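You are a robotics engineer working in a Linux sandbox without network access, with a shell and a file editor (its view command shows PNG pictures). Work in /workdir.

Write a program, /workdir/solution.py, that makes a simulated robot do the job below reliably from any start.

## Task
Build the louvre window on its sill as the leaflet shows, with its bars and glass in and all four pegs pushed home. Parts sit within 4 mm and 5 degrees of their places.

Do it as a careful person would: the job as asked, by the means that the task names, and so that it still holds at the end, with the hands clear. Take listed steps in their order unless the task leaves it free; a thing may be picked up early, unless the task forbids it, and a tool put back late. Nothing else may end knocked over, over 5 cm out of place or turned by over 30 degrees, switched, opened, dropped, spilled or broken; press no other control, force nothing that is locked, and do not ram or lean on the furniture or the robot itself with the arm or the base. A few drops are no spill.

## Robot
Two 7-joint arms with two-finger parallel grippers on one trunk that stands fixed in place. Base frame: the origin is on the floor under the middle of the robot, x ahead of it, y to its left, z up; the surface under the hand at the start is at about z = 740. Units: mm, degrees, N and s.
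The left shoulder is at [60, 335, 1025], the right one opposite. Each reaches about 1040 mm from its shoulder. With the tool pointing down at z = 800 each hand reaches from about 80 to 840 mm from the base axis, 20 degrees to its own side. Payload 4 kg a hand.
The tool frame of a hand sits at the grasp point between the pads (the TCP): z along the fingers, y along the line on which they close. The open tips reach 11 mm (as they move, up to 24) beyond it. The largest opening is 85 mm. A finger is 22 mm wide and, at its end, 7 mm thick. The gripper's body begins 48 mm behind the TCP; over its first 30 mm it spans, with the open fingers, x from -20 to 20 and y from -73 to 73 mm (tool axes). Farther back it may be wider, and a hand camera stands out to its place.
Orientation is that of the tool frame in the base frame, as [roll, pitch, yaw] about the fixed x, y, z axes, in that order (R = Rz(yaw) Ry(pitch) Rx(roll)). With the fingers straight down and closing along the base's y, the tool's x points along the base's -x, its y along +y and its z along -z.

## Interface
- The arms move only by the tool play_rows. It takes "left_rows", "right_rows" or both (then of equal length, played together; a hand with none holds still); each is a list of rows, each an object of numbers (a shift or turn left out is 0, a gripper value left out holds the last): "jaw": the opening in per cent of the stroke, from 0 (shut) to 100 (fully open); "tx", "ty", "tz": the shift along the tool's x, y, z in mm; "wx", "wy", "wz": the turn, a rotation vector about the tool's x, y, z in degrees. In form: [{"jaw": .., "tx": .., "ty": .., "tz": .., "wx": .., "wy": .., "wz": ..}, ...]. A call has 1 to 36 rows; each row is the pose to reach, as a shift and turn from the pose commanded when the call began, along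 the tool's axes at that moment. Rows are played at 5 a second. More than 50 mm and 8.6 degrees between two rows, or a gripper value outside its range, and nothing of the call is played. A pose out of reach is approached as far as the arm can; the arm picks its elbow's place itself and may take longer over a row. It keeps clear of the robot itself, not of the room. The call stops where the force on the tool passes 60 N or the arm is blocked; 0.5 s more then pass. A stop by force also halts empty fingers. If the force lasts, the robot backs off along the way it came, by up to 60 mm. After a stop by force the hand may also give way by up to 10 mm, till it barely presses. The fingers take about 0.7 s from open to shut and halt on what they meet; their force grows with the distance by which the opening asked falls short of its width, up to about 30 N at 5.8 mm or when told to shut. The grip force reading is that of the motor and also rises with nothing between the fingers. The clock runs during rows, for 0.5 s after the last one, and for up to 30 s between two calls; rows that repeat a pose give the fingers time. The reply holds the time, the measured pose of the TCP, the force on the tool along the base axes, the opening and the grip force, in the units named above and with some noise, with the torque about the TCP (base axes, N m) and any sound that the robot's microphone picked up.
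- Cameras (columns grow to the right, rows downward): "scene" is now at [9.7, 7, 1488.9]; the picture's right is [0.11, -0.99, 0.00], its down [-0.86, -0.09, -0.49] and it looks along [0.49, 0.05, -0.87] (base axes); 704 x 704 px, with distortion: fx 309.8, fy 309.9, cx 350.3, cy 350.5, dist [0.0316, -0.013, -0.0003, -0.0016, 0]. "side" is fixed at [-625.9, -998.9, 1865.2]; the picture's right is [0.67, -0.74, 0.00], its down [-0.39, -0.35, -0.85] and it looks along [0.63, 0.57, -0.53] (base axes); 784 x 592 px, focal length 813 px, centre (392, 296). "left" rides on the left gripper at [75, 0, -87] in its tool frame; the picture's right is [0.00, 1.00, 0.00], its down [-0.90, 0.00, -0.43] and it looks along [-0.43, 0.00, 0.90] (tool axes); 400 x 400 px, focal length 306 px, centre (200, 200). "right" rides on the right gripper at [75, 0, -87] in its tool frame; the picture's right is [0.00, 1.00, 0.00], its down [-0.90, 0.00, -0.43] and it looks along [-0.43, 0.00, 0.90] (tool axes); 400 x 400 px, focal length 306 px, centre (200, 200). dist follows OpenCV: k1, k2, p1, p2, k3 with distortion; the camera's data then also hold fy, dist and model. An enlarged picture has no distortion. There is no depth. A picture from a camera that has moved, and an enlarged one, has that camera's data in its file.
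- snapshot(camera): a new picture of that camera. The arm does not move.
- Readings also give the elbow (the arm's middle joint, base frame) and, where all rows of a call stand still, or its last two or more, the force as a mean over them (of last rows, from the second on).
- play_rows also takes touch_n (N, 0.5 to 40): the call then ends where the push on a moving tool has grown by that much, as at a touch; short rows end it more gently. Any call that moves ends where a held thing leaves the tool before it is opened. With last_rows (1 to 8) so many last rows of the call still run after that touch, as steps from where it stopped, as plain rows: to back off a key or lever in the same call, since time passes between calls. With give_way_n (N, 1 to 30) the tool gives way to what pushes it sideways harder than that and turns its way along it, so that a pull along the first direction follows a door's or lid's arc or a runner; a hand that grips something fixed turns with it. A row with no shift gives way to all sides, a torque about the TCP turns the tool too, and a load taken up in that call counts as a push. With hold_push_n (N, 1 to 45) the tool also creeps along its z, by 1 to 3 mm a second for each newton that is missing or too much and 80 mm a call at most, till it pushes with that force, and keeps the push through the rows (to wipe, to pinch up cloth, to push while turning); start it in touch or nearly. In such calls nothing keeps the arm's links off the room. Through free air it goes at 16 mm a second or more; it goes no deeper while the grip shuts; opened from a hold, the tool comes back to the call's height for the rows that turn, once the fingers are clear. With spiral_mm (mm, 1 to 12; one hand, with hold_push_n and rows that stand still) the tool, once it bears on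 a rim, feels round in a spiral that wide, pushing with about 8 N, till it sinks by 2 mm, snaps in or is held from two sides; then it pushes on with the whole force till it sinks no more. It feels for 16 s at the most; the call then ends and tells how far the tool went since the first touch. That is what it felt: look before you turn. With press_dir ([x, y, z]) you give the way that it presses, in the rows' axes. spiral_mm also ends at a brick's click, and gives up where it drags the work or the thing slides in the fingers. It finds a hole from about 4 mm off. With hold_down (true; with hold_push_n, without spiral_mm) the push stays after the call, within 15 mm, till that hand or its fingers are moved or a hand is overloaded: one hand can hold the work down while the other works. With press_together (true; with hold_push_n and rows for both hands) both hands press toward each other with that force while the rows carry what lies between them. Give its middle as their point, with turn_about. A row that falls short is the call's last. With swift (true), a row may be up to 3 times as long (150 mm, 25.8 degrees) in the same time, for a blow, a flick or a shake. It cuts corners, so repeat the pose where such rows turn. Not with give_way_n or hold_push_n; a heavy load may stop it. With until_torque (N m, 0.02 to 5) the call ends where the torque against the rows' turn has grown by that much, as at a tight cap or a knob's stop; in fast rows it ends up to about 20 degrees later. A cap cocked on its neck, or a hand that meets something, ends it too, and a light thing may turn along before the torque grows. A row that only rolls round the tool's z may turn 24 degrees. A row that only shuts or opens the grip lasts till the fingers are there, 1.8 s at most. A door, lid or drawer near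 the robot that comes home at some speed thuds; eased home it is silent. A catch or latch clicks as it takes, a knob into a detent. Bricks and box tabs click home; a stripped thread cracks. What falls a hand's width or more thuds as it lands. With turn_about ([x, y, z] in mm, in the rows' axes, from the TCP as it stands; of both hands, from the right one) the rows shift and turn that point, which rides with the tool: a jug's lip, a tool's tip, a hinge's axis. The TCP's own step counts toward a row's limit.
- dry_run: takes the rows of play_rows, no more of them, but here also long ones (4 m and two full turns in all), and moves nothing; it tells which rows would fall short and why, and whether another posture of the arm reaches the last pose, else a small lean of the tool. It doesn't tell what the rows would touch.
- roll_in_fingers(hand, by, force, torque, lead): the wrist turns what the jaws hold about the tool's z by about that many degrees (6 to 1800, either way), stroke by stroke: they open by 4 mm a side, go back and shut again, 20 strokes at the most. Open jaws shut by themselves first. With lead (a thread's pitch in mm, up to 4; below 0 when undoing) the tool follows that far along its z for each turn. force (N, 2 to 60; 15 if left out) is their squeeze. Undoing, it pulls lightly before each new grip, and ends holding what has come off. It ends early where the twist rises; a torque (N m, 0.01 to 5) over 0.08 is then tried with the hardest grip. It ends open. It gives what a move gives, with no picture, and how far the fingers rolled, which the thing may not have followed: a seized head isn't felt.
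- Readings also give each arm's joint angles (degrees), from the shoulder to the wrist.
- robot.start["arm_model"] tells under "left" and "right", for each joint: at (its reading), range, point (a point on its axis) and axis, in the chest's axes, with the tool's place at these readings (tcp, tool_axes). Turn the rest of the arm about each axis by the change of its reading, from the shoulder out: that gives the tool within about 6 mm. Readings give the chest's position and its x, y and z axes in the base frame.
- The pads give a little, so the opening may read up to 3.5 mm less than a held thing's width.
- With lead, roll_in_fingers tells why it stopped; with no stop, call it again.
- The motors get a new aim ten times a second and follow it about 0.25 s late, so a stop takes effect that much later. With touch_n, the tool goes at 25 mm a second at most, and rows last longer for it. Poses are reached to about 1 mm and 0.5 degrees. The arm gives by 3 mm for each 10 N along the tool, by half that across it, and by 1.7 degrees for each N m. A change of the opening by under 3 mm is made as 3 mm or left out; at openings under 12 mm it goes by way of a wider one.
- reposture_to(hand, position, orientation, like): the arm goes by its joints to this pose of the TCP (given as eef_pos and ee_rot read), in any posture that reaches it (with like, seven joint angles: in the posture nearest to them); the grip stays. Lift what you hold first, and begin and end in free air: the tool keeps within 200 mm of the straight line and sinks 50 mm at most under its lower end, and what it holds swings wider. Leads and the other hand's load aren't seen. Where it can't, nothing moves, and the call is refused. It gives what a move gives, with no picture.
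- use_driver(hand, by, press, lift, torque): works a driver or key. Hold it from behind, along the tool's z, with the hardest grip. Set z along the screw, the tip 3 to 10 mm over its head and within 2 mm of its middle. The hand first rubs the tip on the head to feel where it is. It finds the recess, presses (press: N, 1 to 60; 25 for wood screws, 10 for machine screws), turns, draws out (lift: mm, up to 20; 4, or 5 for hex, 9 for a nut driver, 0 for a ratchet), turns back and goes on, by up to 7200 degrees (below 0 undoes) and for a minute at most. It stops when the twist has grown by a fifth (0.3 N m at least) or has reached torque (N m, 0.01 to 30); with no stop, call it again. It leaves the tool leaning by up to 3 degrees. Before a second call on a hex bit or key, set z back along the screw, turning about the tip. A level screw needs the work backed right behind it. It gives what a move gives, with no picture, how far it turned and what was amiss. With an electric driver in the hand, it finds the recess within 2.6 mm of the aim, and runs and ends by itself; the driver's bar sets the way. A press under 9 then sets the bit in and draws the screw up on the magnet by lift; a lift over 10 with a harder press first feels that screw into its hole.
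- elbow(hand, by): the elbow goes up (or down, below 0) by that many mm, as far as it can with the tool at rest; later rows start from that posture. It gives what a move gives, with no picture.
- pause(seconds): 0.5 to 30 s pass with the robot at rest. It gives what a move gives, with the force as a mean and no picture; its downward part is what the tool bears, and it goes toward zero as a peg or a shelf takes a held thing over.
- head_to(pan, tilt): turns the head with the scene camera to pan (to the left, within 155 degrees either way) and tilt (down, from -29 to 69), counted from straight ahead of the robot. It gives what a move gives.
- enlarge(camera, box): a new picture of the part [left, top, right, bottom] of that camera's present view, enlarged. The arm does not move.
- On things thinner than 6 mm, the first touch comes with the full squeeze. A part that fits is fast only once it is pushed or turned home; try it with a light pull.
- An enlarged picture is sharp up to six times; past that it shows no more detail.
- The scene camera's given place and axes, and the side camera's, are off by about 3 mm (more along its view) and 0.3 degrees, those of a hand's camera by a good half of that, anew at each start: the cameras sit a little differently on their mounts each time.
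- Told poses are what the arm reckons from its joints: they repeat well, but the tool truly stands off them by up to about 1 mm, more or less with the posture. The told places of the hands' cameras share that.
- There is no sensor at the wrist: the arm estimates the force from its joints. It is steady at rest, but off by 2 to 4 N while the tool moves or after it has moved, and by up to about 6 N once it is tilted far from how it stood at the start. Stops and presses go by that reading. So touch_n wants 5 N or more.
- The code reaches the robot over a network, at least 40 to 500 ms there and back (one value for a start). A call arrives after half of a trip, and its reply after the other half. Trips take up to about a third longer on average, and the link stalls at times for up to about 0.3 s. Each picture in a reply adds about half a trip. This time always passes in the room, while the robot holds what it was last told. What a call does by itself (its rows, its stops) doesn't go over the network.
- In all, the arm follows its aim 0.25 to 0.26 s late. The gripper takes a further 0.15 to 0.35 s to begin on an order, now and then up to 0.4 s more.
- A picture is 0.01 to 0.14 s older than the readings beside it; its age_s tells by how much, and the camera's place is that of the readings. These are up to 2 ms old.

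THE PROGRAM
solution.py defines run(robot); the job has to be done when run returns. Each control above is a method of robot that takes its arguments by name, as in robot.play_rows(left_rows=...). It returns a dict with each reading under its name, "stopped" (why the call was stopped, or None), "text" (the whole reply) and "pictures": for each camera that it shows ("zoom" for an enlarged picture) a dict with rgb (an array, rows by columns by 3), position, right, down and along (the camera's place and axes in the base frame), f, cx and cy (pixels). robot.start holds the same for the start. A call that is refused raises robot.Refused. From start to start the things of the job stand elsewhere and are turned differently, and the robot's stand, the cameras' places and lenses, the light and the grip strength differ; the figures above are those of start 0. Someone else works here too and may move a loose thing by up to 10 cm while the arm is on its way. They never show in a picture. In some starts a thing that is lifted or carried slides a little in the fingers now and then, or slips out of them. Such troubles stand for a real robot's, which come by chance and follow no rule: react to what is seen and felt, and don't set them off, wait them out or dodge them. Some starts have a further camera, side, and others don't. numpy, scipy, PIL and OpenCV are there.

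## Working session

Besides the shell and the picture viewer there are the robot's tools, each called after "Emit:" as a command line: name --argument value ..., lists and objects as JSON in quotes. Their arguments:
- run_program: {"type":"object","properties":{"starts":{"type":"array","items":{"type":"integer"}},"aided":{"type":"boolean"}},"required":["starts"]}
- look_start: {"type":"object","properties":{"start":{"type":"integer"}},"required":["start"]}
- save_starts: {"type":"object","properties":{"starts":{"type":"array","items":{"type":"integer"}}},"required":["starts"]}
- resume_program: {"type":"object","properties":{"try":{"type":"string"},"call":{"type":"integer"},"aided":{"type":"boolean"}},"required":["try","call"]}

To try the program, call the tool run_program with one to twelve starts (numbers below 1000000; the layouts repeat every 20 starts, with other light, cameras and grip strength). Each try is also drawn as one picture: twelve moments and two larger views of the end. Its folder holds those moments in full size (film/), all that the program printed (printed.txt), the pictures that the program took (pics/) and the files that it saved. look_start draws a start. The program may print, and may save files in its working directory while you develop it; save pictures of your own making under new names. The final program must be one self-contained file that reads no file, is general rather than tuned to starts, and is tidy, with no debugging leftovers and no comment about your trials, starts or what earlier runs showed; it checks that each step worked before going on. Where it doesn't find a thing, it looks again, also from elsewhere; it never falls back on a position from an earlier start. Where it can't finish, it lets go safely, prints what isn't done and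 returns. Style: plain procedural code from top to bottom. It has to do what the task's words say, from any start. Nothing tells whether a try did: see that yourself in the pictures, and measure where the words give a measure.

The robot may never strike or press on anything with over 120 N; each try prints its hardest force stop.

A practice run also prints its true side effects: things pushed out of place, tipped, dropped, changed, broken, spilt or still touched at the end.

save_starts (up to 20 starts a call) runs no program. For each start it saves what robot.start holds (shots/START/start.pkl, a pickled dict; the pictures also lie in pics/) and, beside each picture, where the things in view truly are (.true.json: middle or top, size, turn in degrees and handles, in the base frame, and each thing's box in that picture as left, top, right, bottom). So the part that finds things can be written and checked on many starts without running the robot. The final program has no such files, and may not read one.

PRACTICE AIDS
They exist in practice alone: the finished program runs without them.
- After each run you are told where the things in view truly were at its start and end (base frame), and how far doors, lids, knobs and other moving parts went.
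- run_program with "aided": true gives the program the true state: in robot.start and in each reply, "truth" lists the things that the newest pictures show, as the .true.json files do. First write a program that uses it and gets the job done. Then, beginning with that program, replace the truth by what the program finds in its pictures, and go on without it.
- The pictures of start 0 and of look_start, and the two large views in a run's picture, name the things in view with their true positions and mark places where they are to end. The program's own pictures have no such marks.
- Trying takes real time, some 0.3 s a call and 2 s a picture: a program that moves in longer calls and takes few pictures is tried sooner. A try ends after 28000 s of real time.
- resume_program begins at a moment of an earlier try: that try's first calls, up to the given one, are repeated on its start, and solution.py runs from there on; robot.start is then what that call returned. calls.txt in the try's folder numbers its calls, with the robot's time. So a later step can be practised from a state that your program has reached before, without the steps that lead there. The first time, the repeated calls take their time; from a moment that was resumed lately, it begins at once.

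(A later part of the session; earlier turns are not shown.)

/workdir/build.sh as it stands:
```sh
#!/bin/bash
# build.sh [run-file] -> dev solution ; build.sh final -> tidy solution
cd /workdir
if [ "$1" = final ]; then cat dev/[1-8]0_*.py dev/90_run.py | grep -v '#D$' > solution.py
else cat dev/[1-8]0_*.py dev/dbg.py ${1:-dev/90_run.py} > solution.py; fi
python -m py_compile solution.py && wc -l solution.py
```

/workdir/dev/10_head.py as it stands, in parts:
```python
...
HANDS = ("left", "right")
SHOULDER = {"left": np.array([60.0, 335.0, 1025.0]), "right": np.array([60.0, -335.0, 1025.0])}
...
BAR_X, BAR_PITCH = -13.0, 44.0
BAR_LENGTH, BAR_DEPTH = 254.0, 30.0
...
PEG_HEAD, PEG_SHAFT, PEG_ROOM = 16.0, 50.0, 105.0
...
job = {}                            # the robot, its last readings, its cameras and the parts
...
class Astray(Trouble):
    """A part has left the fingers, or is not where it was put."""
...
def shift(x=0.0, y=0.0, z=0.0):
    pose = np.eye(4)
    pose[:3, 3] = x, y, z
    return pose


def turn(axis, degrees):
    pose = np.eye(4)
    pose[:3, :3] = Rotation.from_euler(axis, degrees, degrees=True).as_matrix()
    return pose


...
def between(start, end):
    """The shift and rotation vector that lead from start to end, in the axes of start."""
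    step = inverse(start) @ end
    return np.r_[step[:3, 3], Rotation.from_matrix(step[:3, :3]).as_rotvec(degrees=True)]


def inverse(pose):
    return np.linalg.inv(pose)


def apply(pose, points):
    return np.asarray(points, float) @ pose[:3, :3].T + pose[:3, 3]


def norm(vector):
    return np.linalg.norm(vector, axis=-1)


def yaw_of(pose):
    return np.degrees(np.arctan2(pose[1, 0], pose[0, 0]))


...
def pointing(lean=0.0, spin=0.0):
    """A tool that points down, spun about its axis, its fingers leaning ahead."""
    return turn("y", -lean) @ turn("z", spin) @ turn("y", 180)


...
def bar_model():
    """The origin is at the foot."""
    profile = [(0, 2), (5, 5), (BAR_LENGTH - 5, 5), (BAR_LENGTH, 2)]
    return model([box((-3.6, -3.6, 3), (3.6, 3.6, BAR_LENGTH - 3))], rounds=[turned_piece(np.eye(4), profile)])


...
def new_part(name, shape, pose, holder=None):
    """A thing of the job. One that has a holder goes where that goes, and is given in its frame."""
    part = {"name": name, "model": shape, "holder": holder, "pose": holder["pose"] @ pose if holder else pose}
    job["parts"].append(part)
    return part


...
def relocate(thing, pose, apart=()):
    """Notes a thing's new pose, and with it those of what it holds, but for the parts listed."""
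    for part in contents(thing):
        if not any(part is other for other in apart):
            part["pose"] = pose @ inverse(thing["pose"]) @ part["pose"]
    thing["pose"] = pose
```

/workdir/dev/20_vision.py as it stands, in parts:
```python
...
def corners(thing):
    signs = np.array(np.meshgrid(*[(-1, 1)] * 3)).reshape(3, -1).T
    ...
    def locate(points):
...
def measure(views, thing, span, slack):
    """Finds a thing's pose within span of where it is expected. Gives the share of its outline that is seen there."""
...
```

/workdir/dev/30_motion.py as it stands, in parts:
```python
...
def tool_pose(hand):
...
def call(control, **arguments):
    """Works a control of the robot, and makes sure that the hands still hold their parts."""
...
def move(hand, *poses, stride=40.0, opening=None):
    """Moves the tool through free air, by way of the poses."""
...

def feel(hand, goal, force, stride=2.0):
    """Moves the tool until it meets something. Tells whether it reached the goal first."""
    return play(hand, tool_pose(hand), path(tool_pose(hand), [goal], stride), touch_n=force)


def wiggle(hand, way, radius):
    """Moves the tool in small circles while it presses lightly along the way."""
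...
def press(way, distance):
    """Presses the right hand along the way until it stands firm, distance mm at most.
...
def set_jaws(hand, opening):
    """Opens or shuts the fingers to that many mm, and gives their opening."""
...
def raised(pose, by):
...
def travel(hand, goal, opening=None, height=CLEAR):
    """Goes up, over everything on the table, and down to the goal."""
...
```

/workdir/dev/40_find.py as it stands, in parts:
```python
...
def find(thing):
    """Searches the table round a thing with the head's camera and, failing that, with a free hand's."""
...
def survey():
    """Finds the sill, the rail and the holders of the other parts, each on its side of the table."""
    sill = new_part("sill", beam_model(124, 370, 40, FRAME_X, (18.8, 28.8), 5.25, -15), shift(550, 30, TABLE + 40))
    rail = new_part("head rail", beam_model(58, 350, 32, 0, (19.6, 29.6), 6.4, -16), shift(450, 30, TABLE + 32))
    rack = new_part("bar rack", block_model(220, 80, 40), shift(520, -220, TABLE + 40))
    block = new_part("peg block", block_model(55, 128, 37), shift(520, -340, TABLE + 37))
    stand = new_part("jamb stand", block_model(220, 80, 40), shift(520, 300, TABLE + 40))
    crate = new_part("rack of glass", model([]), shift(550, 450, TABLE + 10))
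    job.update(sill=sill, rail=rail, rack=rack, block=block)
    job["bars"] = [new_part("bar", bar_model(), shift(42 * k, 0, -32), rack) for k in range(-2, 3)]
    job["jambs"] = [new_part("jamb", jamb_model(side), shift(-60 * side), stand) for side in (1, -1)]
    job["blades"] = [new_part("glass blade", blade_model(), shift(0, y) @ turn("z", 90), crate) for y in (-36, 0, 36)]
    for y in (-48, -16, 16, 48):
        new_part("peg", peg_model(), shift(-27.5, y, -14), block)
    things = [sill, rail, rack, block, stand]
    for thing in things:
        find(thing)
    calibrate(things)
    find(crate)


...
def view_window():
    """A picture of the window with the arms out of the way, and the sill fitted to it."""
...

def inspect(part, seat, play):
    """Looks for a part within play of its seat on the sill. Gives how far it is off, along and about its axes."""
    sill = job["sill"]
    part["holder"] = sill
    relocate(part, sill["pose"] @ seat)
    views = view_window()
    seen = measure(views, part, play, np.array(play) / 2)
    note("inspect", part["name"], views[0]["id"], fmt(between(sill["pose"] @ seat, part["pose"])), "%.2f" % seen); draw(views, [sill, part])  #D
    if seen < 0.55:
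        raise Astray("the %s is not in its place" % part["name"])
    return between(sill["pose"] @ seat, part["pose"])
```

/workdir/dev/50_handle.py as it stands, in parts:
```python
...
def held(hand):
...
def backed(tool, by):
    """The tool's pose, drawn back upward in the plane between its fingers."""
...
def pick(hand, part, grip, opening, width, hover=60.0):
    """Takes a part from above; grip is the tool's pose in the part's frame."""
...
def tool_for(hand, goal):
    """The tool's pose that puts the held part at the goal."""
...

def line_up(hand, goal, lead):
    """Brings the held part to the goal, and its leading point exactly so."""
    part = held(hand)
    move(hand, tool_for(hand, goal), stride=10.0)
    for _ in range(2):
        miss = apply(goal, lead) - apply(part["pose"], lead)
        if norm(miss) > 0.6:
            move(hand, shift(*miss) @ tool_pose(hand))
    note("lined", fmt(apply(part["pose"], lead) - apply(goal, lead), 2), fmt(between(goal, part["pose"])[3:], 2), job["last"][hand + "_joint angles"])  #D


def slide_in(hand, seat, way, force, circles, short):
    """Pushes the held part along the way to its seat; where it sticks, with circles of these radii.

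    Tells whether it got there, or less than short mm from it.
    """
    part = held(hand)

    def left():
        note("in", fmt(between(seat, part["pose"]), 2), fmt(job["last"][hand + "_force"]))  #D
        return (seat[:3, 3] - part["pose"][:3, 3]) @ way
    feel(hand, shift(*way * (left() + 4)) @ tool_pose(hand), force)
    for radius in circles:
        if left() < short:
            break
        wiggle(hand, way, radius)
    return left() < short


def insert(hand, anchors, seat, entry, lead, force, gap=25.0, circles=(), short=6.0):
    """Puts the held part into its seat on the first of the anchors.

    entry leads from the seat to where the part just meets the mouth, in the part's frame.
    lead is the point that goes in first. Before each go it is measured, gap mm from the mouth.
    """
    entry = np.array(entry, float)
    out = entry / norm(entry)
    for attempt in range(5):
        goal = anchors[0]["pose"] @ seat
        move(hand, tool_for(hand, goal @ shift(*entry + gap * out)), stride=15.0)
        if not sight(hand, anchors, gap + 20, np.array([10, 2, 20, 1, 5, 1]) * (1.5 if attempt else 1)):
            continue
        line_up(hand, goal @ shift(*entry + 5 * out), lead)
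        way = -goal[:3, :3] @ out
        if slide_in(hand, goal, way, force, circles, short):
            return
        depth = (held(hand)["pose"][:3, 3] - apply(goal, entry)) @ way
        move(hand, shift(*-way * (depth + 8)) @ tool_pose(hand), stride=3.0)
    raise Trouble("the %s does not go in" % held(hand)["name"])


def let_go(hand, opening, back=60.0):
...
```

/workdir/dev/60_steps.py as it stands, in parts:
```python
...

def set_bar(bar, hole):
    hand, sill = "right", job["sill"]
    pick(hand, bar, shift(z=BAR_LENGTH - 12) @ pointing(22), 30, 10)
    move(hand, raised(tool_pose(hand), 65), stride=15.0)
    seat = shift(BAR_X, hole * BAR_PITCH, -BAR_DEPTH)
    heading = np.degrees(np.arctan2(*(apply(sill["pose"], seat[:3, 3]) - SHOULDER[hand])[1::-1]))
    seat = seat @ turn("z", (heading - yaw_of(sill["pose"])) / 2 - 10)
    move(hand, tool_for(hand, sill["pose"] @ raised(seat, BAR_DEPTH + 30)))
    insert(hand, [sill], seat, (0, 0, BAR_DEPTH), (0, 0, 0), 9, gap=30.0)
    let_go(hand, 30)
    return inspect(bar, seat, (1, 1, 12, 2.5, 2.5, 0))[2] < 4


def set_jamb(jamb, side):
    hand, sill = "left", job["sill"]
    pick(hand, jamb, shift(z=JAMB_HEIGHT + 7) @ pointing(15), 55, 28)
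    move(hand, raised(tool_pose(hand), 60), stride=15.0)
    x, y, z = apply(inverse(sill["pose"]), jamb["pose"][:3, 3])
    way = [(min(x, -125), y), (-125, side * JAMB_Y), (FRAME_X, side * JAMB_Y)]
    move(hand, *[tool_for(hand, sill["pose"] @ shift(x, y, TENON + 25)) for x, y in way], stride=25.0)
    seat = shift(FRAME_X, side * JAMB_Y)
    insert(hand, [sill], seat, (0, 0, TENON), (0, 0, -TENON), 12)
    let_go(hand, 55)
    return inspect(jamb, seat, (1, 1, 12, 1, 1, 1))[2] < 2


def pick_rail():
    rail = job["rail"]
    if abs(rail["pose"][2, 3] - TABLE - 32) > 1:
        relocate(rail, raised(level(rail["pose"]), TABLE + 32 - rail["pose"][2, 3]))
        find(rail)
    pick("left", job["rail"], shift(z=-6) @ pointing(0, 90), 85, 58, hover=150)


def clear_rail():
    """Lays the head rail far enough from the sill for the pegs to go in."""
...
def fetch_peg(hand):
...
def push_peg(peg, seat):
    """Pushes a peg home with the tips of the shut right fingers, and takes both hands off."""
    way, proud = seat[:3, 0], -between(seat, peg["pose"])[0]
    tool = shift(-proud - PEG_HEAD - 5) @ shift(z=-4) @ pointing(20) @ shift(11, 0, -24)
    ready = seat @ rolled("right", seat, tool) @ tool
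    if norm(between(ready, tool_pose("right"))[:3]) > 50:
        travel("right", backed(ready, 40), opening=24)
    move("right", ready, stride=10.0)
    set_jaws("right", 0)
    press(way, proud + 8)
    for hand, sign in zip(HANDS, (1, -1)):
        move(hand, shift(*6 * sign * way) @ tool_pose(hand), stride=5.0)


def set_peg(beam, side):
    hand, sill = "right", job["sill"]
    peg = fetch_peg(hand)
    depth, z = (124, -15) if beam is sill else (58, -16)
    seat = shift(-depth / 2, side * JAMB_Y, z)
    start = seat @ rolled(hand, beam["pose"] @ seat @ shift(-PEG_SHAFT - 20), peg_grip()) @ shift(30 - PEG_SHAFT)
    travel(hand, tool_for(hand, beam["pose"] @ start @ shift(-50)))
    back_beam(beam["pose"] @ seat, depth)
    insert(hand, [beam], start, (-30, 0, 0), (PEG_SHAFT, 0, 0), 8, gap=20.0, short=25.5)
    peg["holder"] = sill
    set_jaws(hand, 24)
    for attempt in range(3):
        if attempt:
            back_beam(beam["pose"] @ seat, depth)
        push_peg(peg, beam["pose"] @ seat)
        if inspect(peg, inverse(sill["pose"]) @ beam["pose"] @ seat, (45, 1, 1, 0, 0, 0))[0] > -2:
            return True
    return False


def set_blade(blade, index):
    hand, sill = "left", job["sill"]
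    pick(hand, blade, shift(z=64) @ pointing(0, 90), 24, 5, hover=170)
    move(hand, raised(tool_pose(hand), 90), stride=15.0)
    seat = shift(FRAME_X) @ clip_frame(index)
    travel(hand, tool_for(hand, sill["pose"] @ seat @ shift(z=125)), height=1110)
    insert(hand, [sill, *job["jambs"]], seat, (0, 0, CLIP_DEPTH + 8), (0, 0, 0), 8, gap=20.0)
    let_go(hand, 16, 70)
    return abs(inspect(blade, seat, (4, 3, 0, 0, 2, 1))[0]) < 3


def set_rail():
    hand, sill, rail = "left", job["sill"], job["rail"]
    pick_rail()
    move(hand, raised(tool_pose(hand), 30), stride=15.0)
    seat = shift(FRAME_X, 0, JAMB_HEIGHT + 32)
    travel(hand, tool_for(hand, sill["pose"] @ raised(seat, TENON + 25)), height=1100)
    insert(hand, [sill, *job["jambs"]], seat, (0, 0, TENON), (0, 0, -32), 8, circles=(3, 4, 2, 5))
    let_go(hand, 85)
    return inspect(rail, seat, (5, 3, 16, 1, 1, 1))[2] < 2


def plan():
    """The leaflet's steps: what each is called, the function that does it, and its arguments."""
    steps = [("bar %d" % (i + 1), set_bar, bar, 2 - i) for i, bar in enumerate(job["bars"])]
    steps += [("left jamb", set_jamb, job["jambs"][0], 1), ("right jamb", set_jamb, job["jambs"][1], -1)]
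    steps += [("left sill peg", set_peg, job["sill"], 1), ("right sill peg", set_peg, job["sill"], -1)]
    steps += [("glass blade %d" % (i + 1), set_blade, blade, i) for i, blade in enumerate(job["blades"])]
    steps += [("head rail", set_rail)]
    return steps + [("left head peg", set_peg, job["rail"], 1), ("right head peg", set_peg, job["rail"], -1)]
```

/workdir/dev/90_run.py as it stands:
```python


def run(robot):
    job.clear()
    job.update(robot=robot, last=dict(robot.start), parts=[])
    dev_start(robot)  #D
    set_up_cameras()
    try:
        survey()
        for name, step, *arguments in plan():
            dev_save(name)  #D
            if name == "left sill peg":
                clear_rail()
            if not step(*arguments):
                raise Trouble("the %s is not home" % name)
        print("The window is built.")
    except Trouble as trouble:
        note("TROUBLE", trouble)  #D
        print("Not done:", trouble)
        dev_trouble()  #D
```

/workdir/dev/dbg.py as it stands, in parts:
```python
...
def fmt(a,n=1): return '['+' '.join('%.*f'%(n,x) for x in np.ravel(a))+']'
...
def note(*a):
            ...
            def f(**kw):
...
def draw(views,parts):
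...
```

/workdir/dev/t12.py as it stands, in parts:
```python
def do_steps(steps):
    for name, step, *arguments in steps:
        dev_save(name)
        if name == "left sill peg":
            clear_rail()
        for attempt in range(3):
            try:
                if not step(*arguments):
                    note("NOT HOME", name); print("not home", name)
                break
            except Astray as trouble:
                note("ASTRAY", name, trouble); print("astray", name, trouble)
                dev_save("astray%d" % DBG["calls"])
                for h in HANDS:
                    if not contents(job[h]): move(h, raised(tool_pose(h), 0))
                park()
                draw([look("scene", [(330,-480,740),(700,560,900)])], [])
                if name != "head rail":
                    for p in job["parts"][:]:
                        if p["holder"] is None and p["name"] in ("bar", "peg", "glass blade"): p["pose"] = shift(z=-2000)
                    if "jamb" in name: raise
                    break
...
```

```bash
cd /workdir; python - <<'EOF'
import re
def sub(path, old, new):
    s=open(path).read(); assert s.count(old)==1,(path,old,s.count(old)); open(path,'w').write(s.replace(old,new))
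sub('dev/30_motion.py','''def feel(hand, goal''','''def settle(hand, goal, point=(0, 0, 0)):
    """Moves the tool to the goal nearby, and a point that rides with it exactly so."""
    move(hand, goal, stride=10.0)
    for _ in range(2):
        miss = apply(goal, point) - apply(tool_pose(hand), point)
        if norm(miss) > 0.6:
            move(hand, shift(*miss) @ tool_pose(hand))


def feel(hand, goal''')
s=open('dev/50_handle.py').read()
a=s.index('def line_up'); b=s.index('def slide_in')
s=s[:a]+s[b:]
open('dev/50_handle.py','w').write(s)
sub('dev/50_handle.py','''        line_up(hand, goal @ shift(*entry + 5 * out), lead)
''','''        settle(hand, tool_for(hand, goal @ shift(*entry + 5 * out)), apply(inverse(tool_pose(hand)) @ part["pose"], lead))
        note("lined", fmt(apply(part["pose"], lead) - apply(goal @ shift(*entry + 5 * out), lead), 2), fmt(between(goal, part["pose"])[3:], 2), job["last"][hand + "_joint angles"])  #D
''')
sub('dev/50_handle.py','''    entry = np.array(entry, float)
''','''    part, entry = held(hand), np.array(entry, float)
''')
sub('dev/50_handle.py','''(held(hand)["pose"][:3, 3] - apply(goal, entry))''','''(part["pose"][:3, 3] - apply(goal, entry))''')
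sub('dev/50_handle.py','''does not go in" % held(hand)["name"])''','''does not go in" % part["name"])''')
sub('dev/50_handle.py','''    feel(hand, shift(*way * (left() + 4)) @ tool_pose(hand), force)
    for radius in circles:
        if left() < short:
            break
        wiggle(hand, way, radius)
    return left() < short
''','''    for radius in (0, *circles):
        if radius:
            wiggle(hand, way, radius)
        feel(hand, shift(*way * (left() + 4)) @ tool_pose(hand), force)
        if left() < short:
            return True
    return False
''')
s=open('dev/40_find.py').read()
a=s.index('def inspect')
s=s[:a]+'''def locate(views, part, seats, play):
    """Looks for a part within play of these poses on the sill. Gives how far it is off the first, along and about its axes."""
    sill, found = job["sill"], []
    part["holder"] = sill
    for seat in seats:
        relocate(part, sill["pose"] @ seat)
        found.append((measure(views, part, play, np.array(play) / 2 + 0.3), part["pose"]))
    seen, pose = max(found, key=lambda result: result[0])
    relocate(part, pose)
    note("inspect", part["name"], views[0]["id"], fmt(between(sill["pose"] @ seats[0], pose)), fmt([f[0] for f in found], 2)); draw(views, [sill, part])  #D
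    if seen < 0.55:
        part["holder"] = None
        raise Astray("the %s is not in its place" % part["name"])
    return between(sill["pose"] @ seats[0], pose)


def inspect(part, seats, play):
    """Locates a part that has just been put on the sill, in a new picture."""
    part["holder"] = job["sill"]
    relocate(part, job["sill"]["pose"] @ seats[0])
    return locate(view_window(), part, seats, play)
'''
open('dev/40_find.py','w').write(s)

s=open('dev/60_steps.py').read()
a=s.index('def set_bar'); b=s.index('def set_jamb')
s=s[:a]+'''def bar_seat(bar):
    """A bar's place on the sill, turned so that the right hand reaches it at ease."""
    seat = shift(BAR_X, bar["hole"] * BAR_PITCH, -BAR_DEPTH)
    heading = np.degrees(np.arctan2(*(apply(job["sill"]["pose"], seat[:3, 3]) - SHOULDER["right"])[1::-1]))
    return seat @ turn("z", (heading - yaw_of(job["sill"]["pose"])) / 2 - 10)


def steady_bar(hand):
    """Eases the grip, and lets the bar come to rest between the fingers."""
    call("play_rows", **{hand + "_rows": [{"jaw": 13.5 / 0.85}] * 8})


def set_bar(bar):
    hand, sill = "right", job["sill"]
    pick(hand, bar, shift(z=BAR_LENGTH - 12) @ pointing(22), 30, 10)
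    move(hand, raised(tool_pose(hand), 65), stride=15.0)
    seat = bar_seat(bar)
    move(hand, tool_for(hand, sill["pose"] @ raised(seat, BAR_DEPTH + 25)))
    insert(hand, [sill], seat, (0, 0, BAR_DEPTH), (0, 0, 0), 9)
    steady_bar(hand)
    let_go(hand, 30, 45)
    inspect(bar, [seat], BAR_PLAY)
    return True


def stand_bars():
    """Stands the bars upright, for they can lean in their holes by more than those of the head rail take up."""
    hand, sill = "right", job["sill"]
    for _ in range(7):
        views, leans = view_window(), []
        for bar in job["bars"]:
            locate(views, bar, [bar_seat(bar)], BAR_PLAY)
            top = sill["pose"] @ bar_seat(bar) @ shift(z=BAR_LENGTH)
            leans.append((top, apply(bar["pose"], (0, 0, BAR_LENGTH)) - top[:3, 3]))
        note("LEANS", *[fmt(lean[:2]) for _, lean in leans])  #D
        leans = [(top, lean) for top, lean in leans if norm(lean[:2]) > 2.5]
        if not leans:
            return
        for top, lean in leans:
            upright = top @ shift(-5, 0, 4) @ pointing(22)
            travel(hand, backed(shift(*lean) @ upright, 30), 24, height=1045)
            settle(hand, shift(*lean) @ upright)
            set_jaws(hand, 0)
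            settle(hand, raised(upright, -0.5))
            steady_bar(hand)
            set_jaws(hand, 24)
            move(hand, backed(tool_pose(hand), 30), stride=15.0)


'''+s[b:]
open('dev/60_steps.py','w').write(s)
sub('dev/60_steps.py','inspect(jamb, seat,','inspect(jamb, [seat],')
sub('dev/60_steps.py','inspect(blade, seat,','inspect(blade, [seat],')
sub('dev/60_steps.py','inspect(rail, seat, (5, 3, 16, 1, 1, 1))','inspect(rail, [seat], (5, 3, 16, 2, 1, 1))')
sub('dev/60_steps.py','''inspect(peg, inverse(sill["pose"]) @ beam["pose"] @ seat, (45, 1, 1, 0, 0, 0))[0] > -2:''',
'''inspect(peg, [inverse(sill["pose"]) @ beam["pose"] @ seat @ shift(-out) for out in range(0, 50, 7)], (4, 1, 1, 0, 0, 0))[0] > -2:''')
sub('dev/60_steps.py','''shift(z=-6) @ pointing(0, 90), 85''','''shift(z=-6) @ turn("x", -12) @ pointing(0, 90), 85''')
sub('dev/60_steps.py','''    tool = shift(-proud - PEG_HEAD - 5) @ shift(z=-4) @ pointing(20) @ shift(11, 0, -24)
''','''    tool = shift(-proud - PEG_HEAD - 9, 0, -4) @ pointing(20) @ shift(11, 0, -24)
''')
sub('dev/60_steps.py','''    move("right", ready, stride=10.0)
    set_jaws("right", 0)
    press(way, proud + 8)
    for hand, sign in zip(HANDS, (1, -1)):
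        move(hand, shift(*6 * sign * way) @ tool_pose(hand), stride=5.0)
''','''    settle("right", ready)
    if set_jaws("right", 0) < 2:
        press(way, proud + 12)
    else:
        set_jaws("right", 24)
    for hand, sign in zip(HANDS, (1, -1)):
        move(hand, shift(*8 * sign * way) @ tool_pose(hand), stride=5.0)
''')
sub('dev/60_steps.py','''    hand, sill = "right", job["sill"]
    peg = fetch_peg(hand)
''','''    hand, sill = "right", job["sill"]
    if beam is sill:
        clear_rail()
    peg = fetch_peg(hand)
''')
sub('dev/60_steps.py','''    hand, sill, rail = "left", job["sill"], job["rail"]
    pick_rail()
''','''    hand, sill, rail = "left", job["sill"], job["rail"]
    stand_bars()
    pick_rail()
''')
sub('dev/60_steps.py','''circles=(3, 4, 2, 5))
    let_go(hand, 85)''','''circles=(3, 5), short=4.0)
    let_go(hand, 85, 40)''')
sub('dev/60_steps.py','''set_bar, bar, 2 - i)''','''set_bar, bar)''')
sub('dev/60_steps.py','''        find(rail)
        if apply(inverse(sill["pose"]), corners(rail))''','''        find(rail)
        if apply(inverse(sill["pose"]), corners(rail))''')
sub('dev/40_find.py','''    job["bars"] = [new_part("bar", bar_model(), shift(42 * k, 0, -32), rack) for k in range(-2, 3)]
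''','''    job["bars"] = [new_part("bar", bar_model(), shift(42 * k, 0, -32), rack) for k in range(-2, 3)]
    for bar, hole in zip(job["bars"], (2, 1, 0, -1, -2)):
        bar["hole"] = hole
''')
sub('dev/10_head.py','''LENS = ''','''BAR_PLAY = (0, 0, 0, 1.8, 1.8, 0)
LENS = ''')
sub('dev/t12.py','''        if name == "left sill peg":
            clear_rail()
''','')
EOF
grep -n "def locate" dev/*.py; sed -n '/^def fit(/,/^def edge/p' dev/20_vision.py | head -3
```

```text
dev/20_vision.py:237:    def locate(points):
dev/40_find.py:109:def locate(views, part, seats, play):
def fit(views, free, reach=3.0, mounts=None, expected=None):
    """Moves parts until their outlines lie on the pictures' edges.
```

```bash
cd /workdir; sed -i '237,260s/locate(/place(/g' dev/20_vision.py; sed -n '237,256p' dev/20_vision.py | grep -n "place(\|locate"; ./build.sh dev/t12.py; python -m pyflakes solution.py 2>/dev/null | head; nproc
```

```text
1:    def place(points):
8:    u, v, pixel, inside, scale = place(edges[:, :3])
9:    u2, v2 = place(edges[:, :3] + edges[:, 3:])[:2]
14:        _, _, pixel, inside, _ = place(points)
1234 solution.py
2
```

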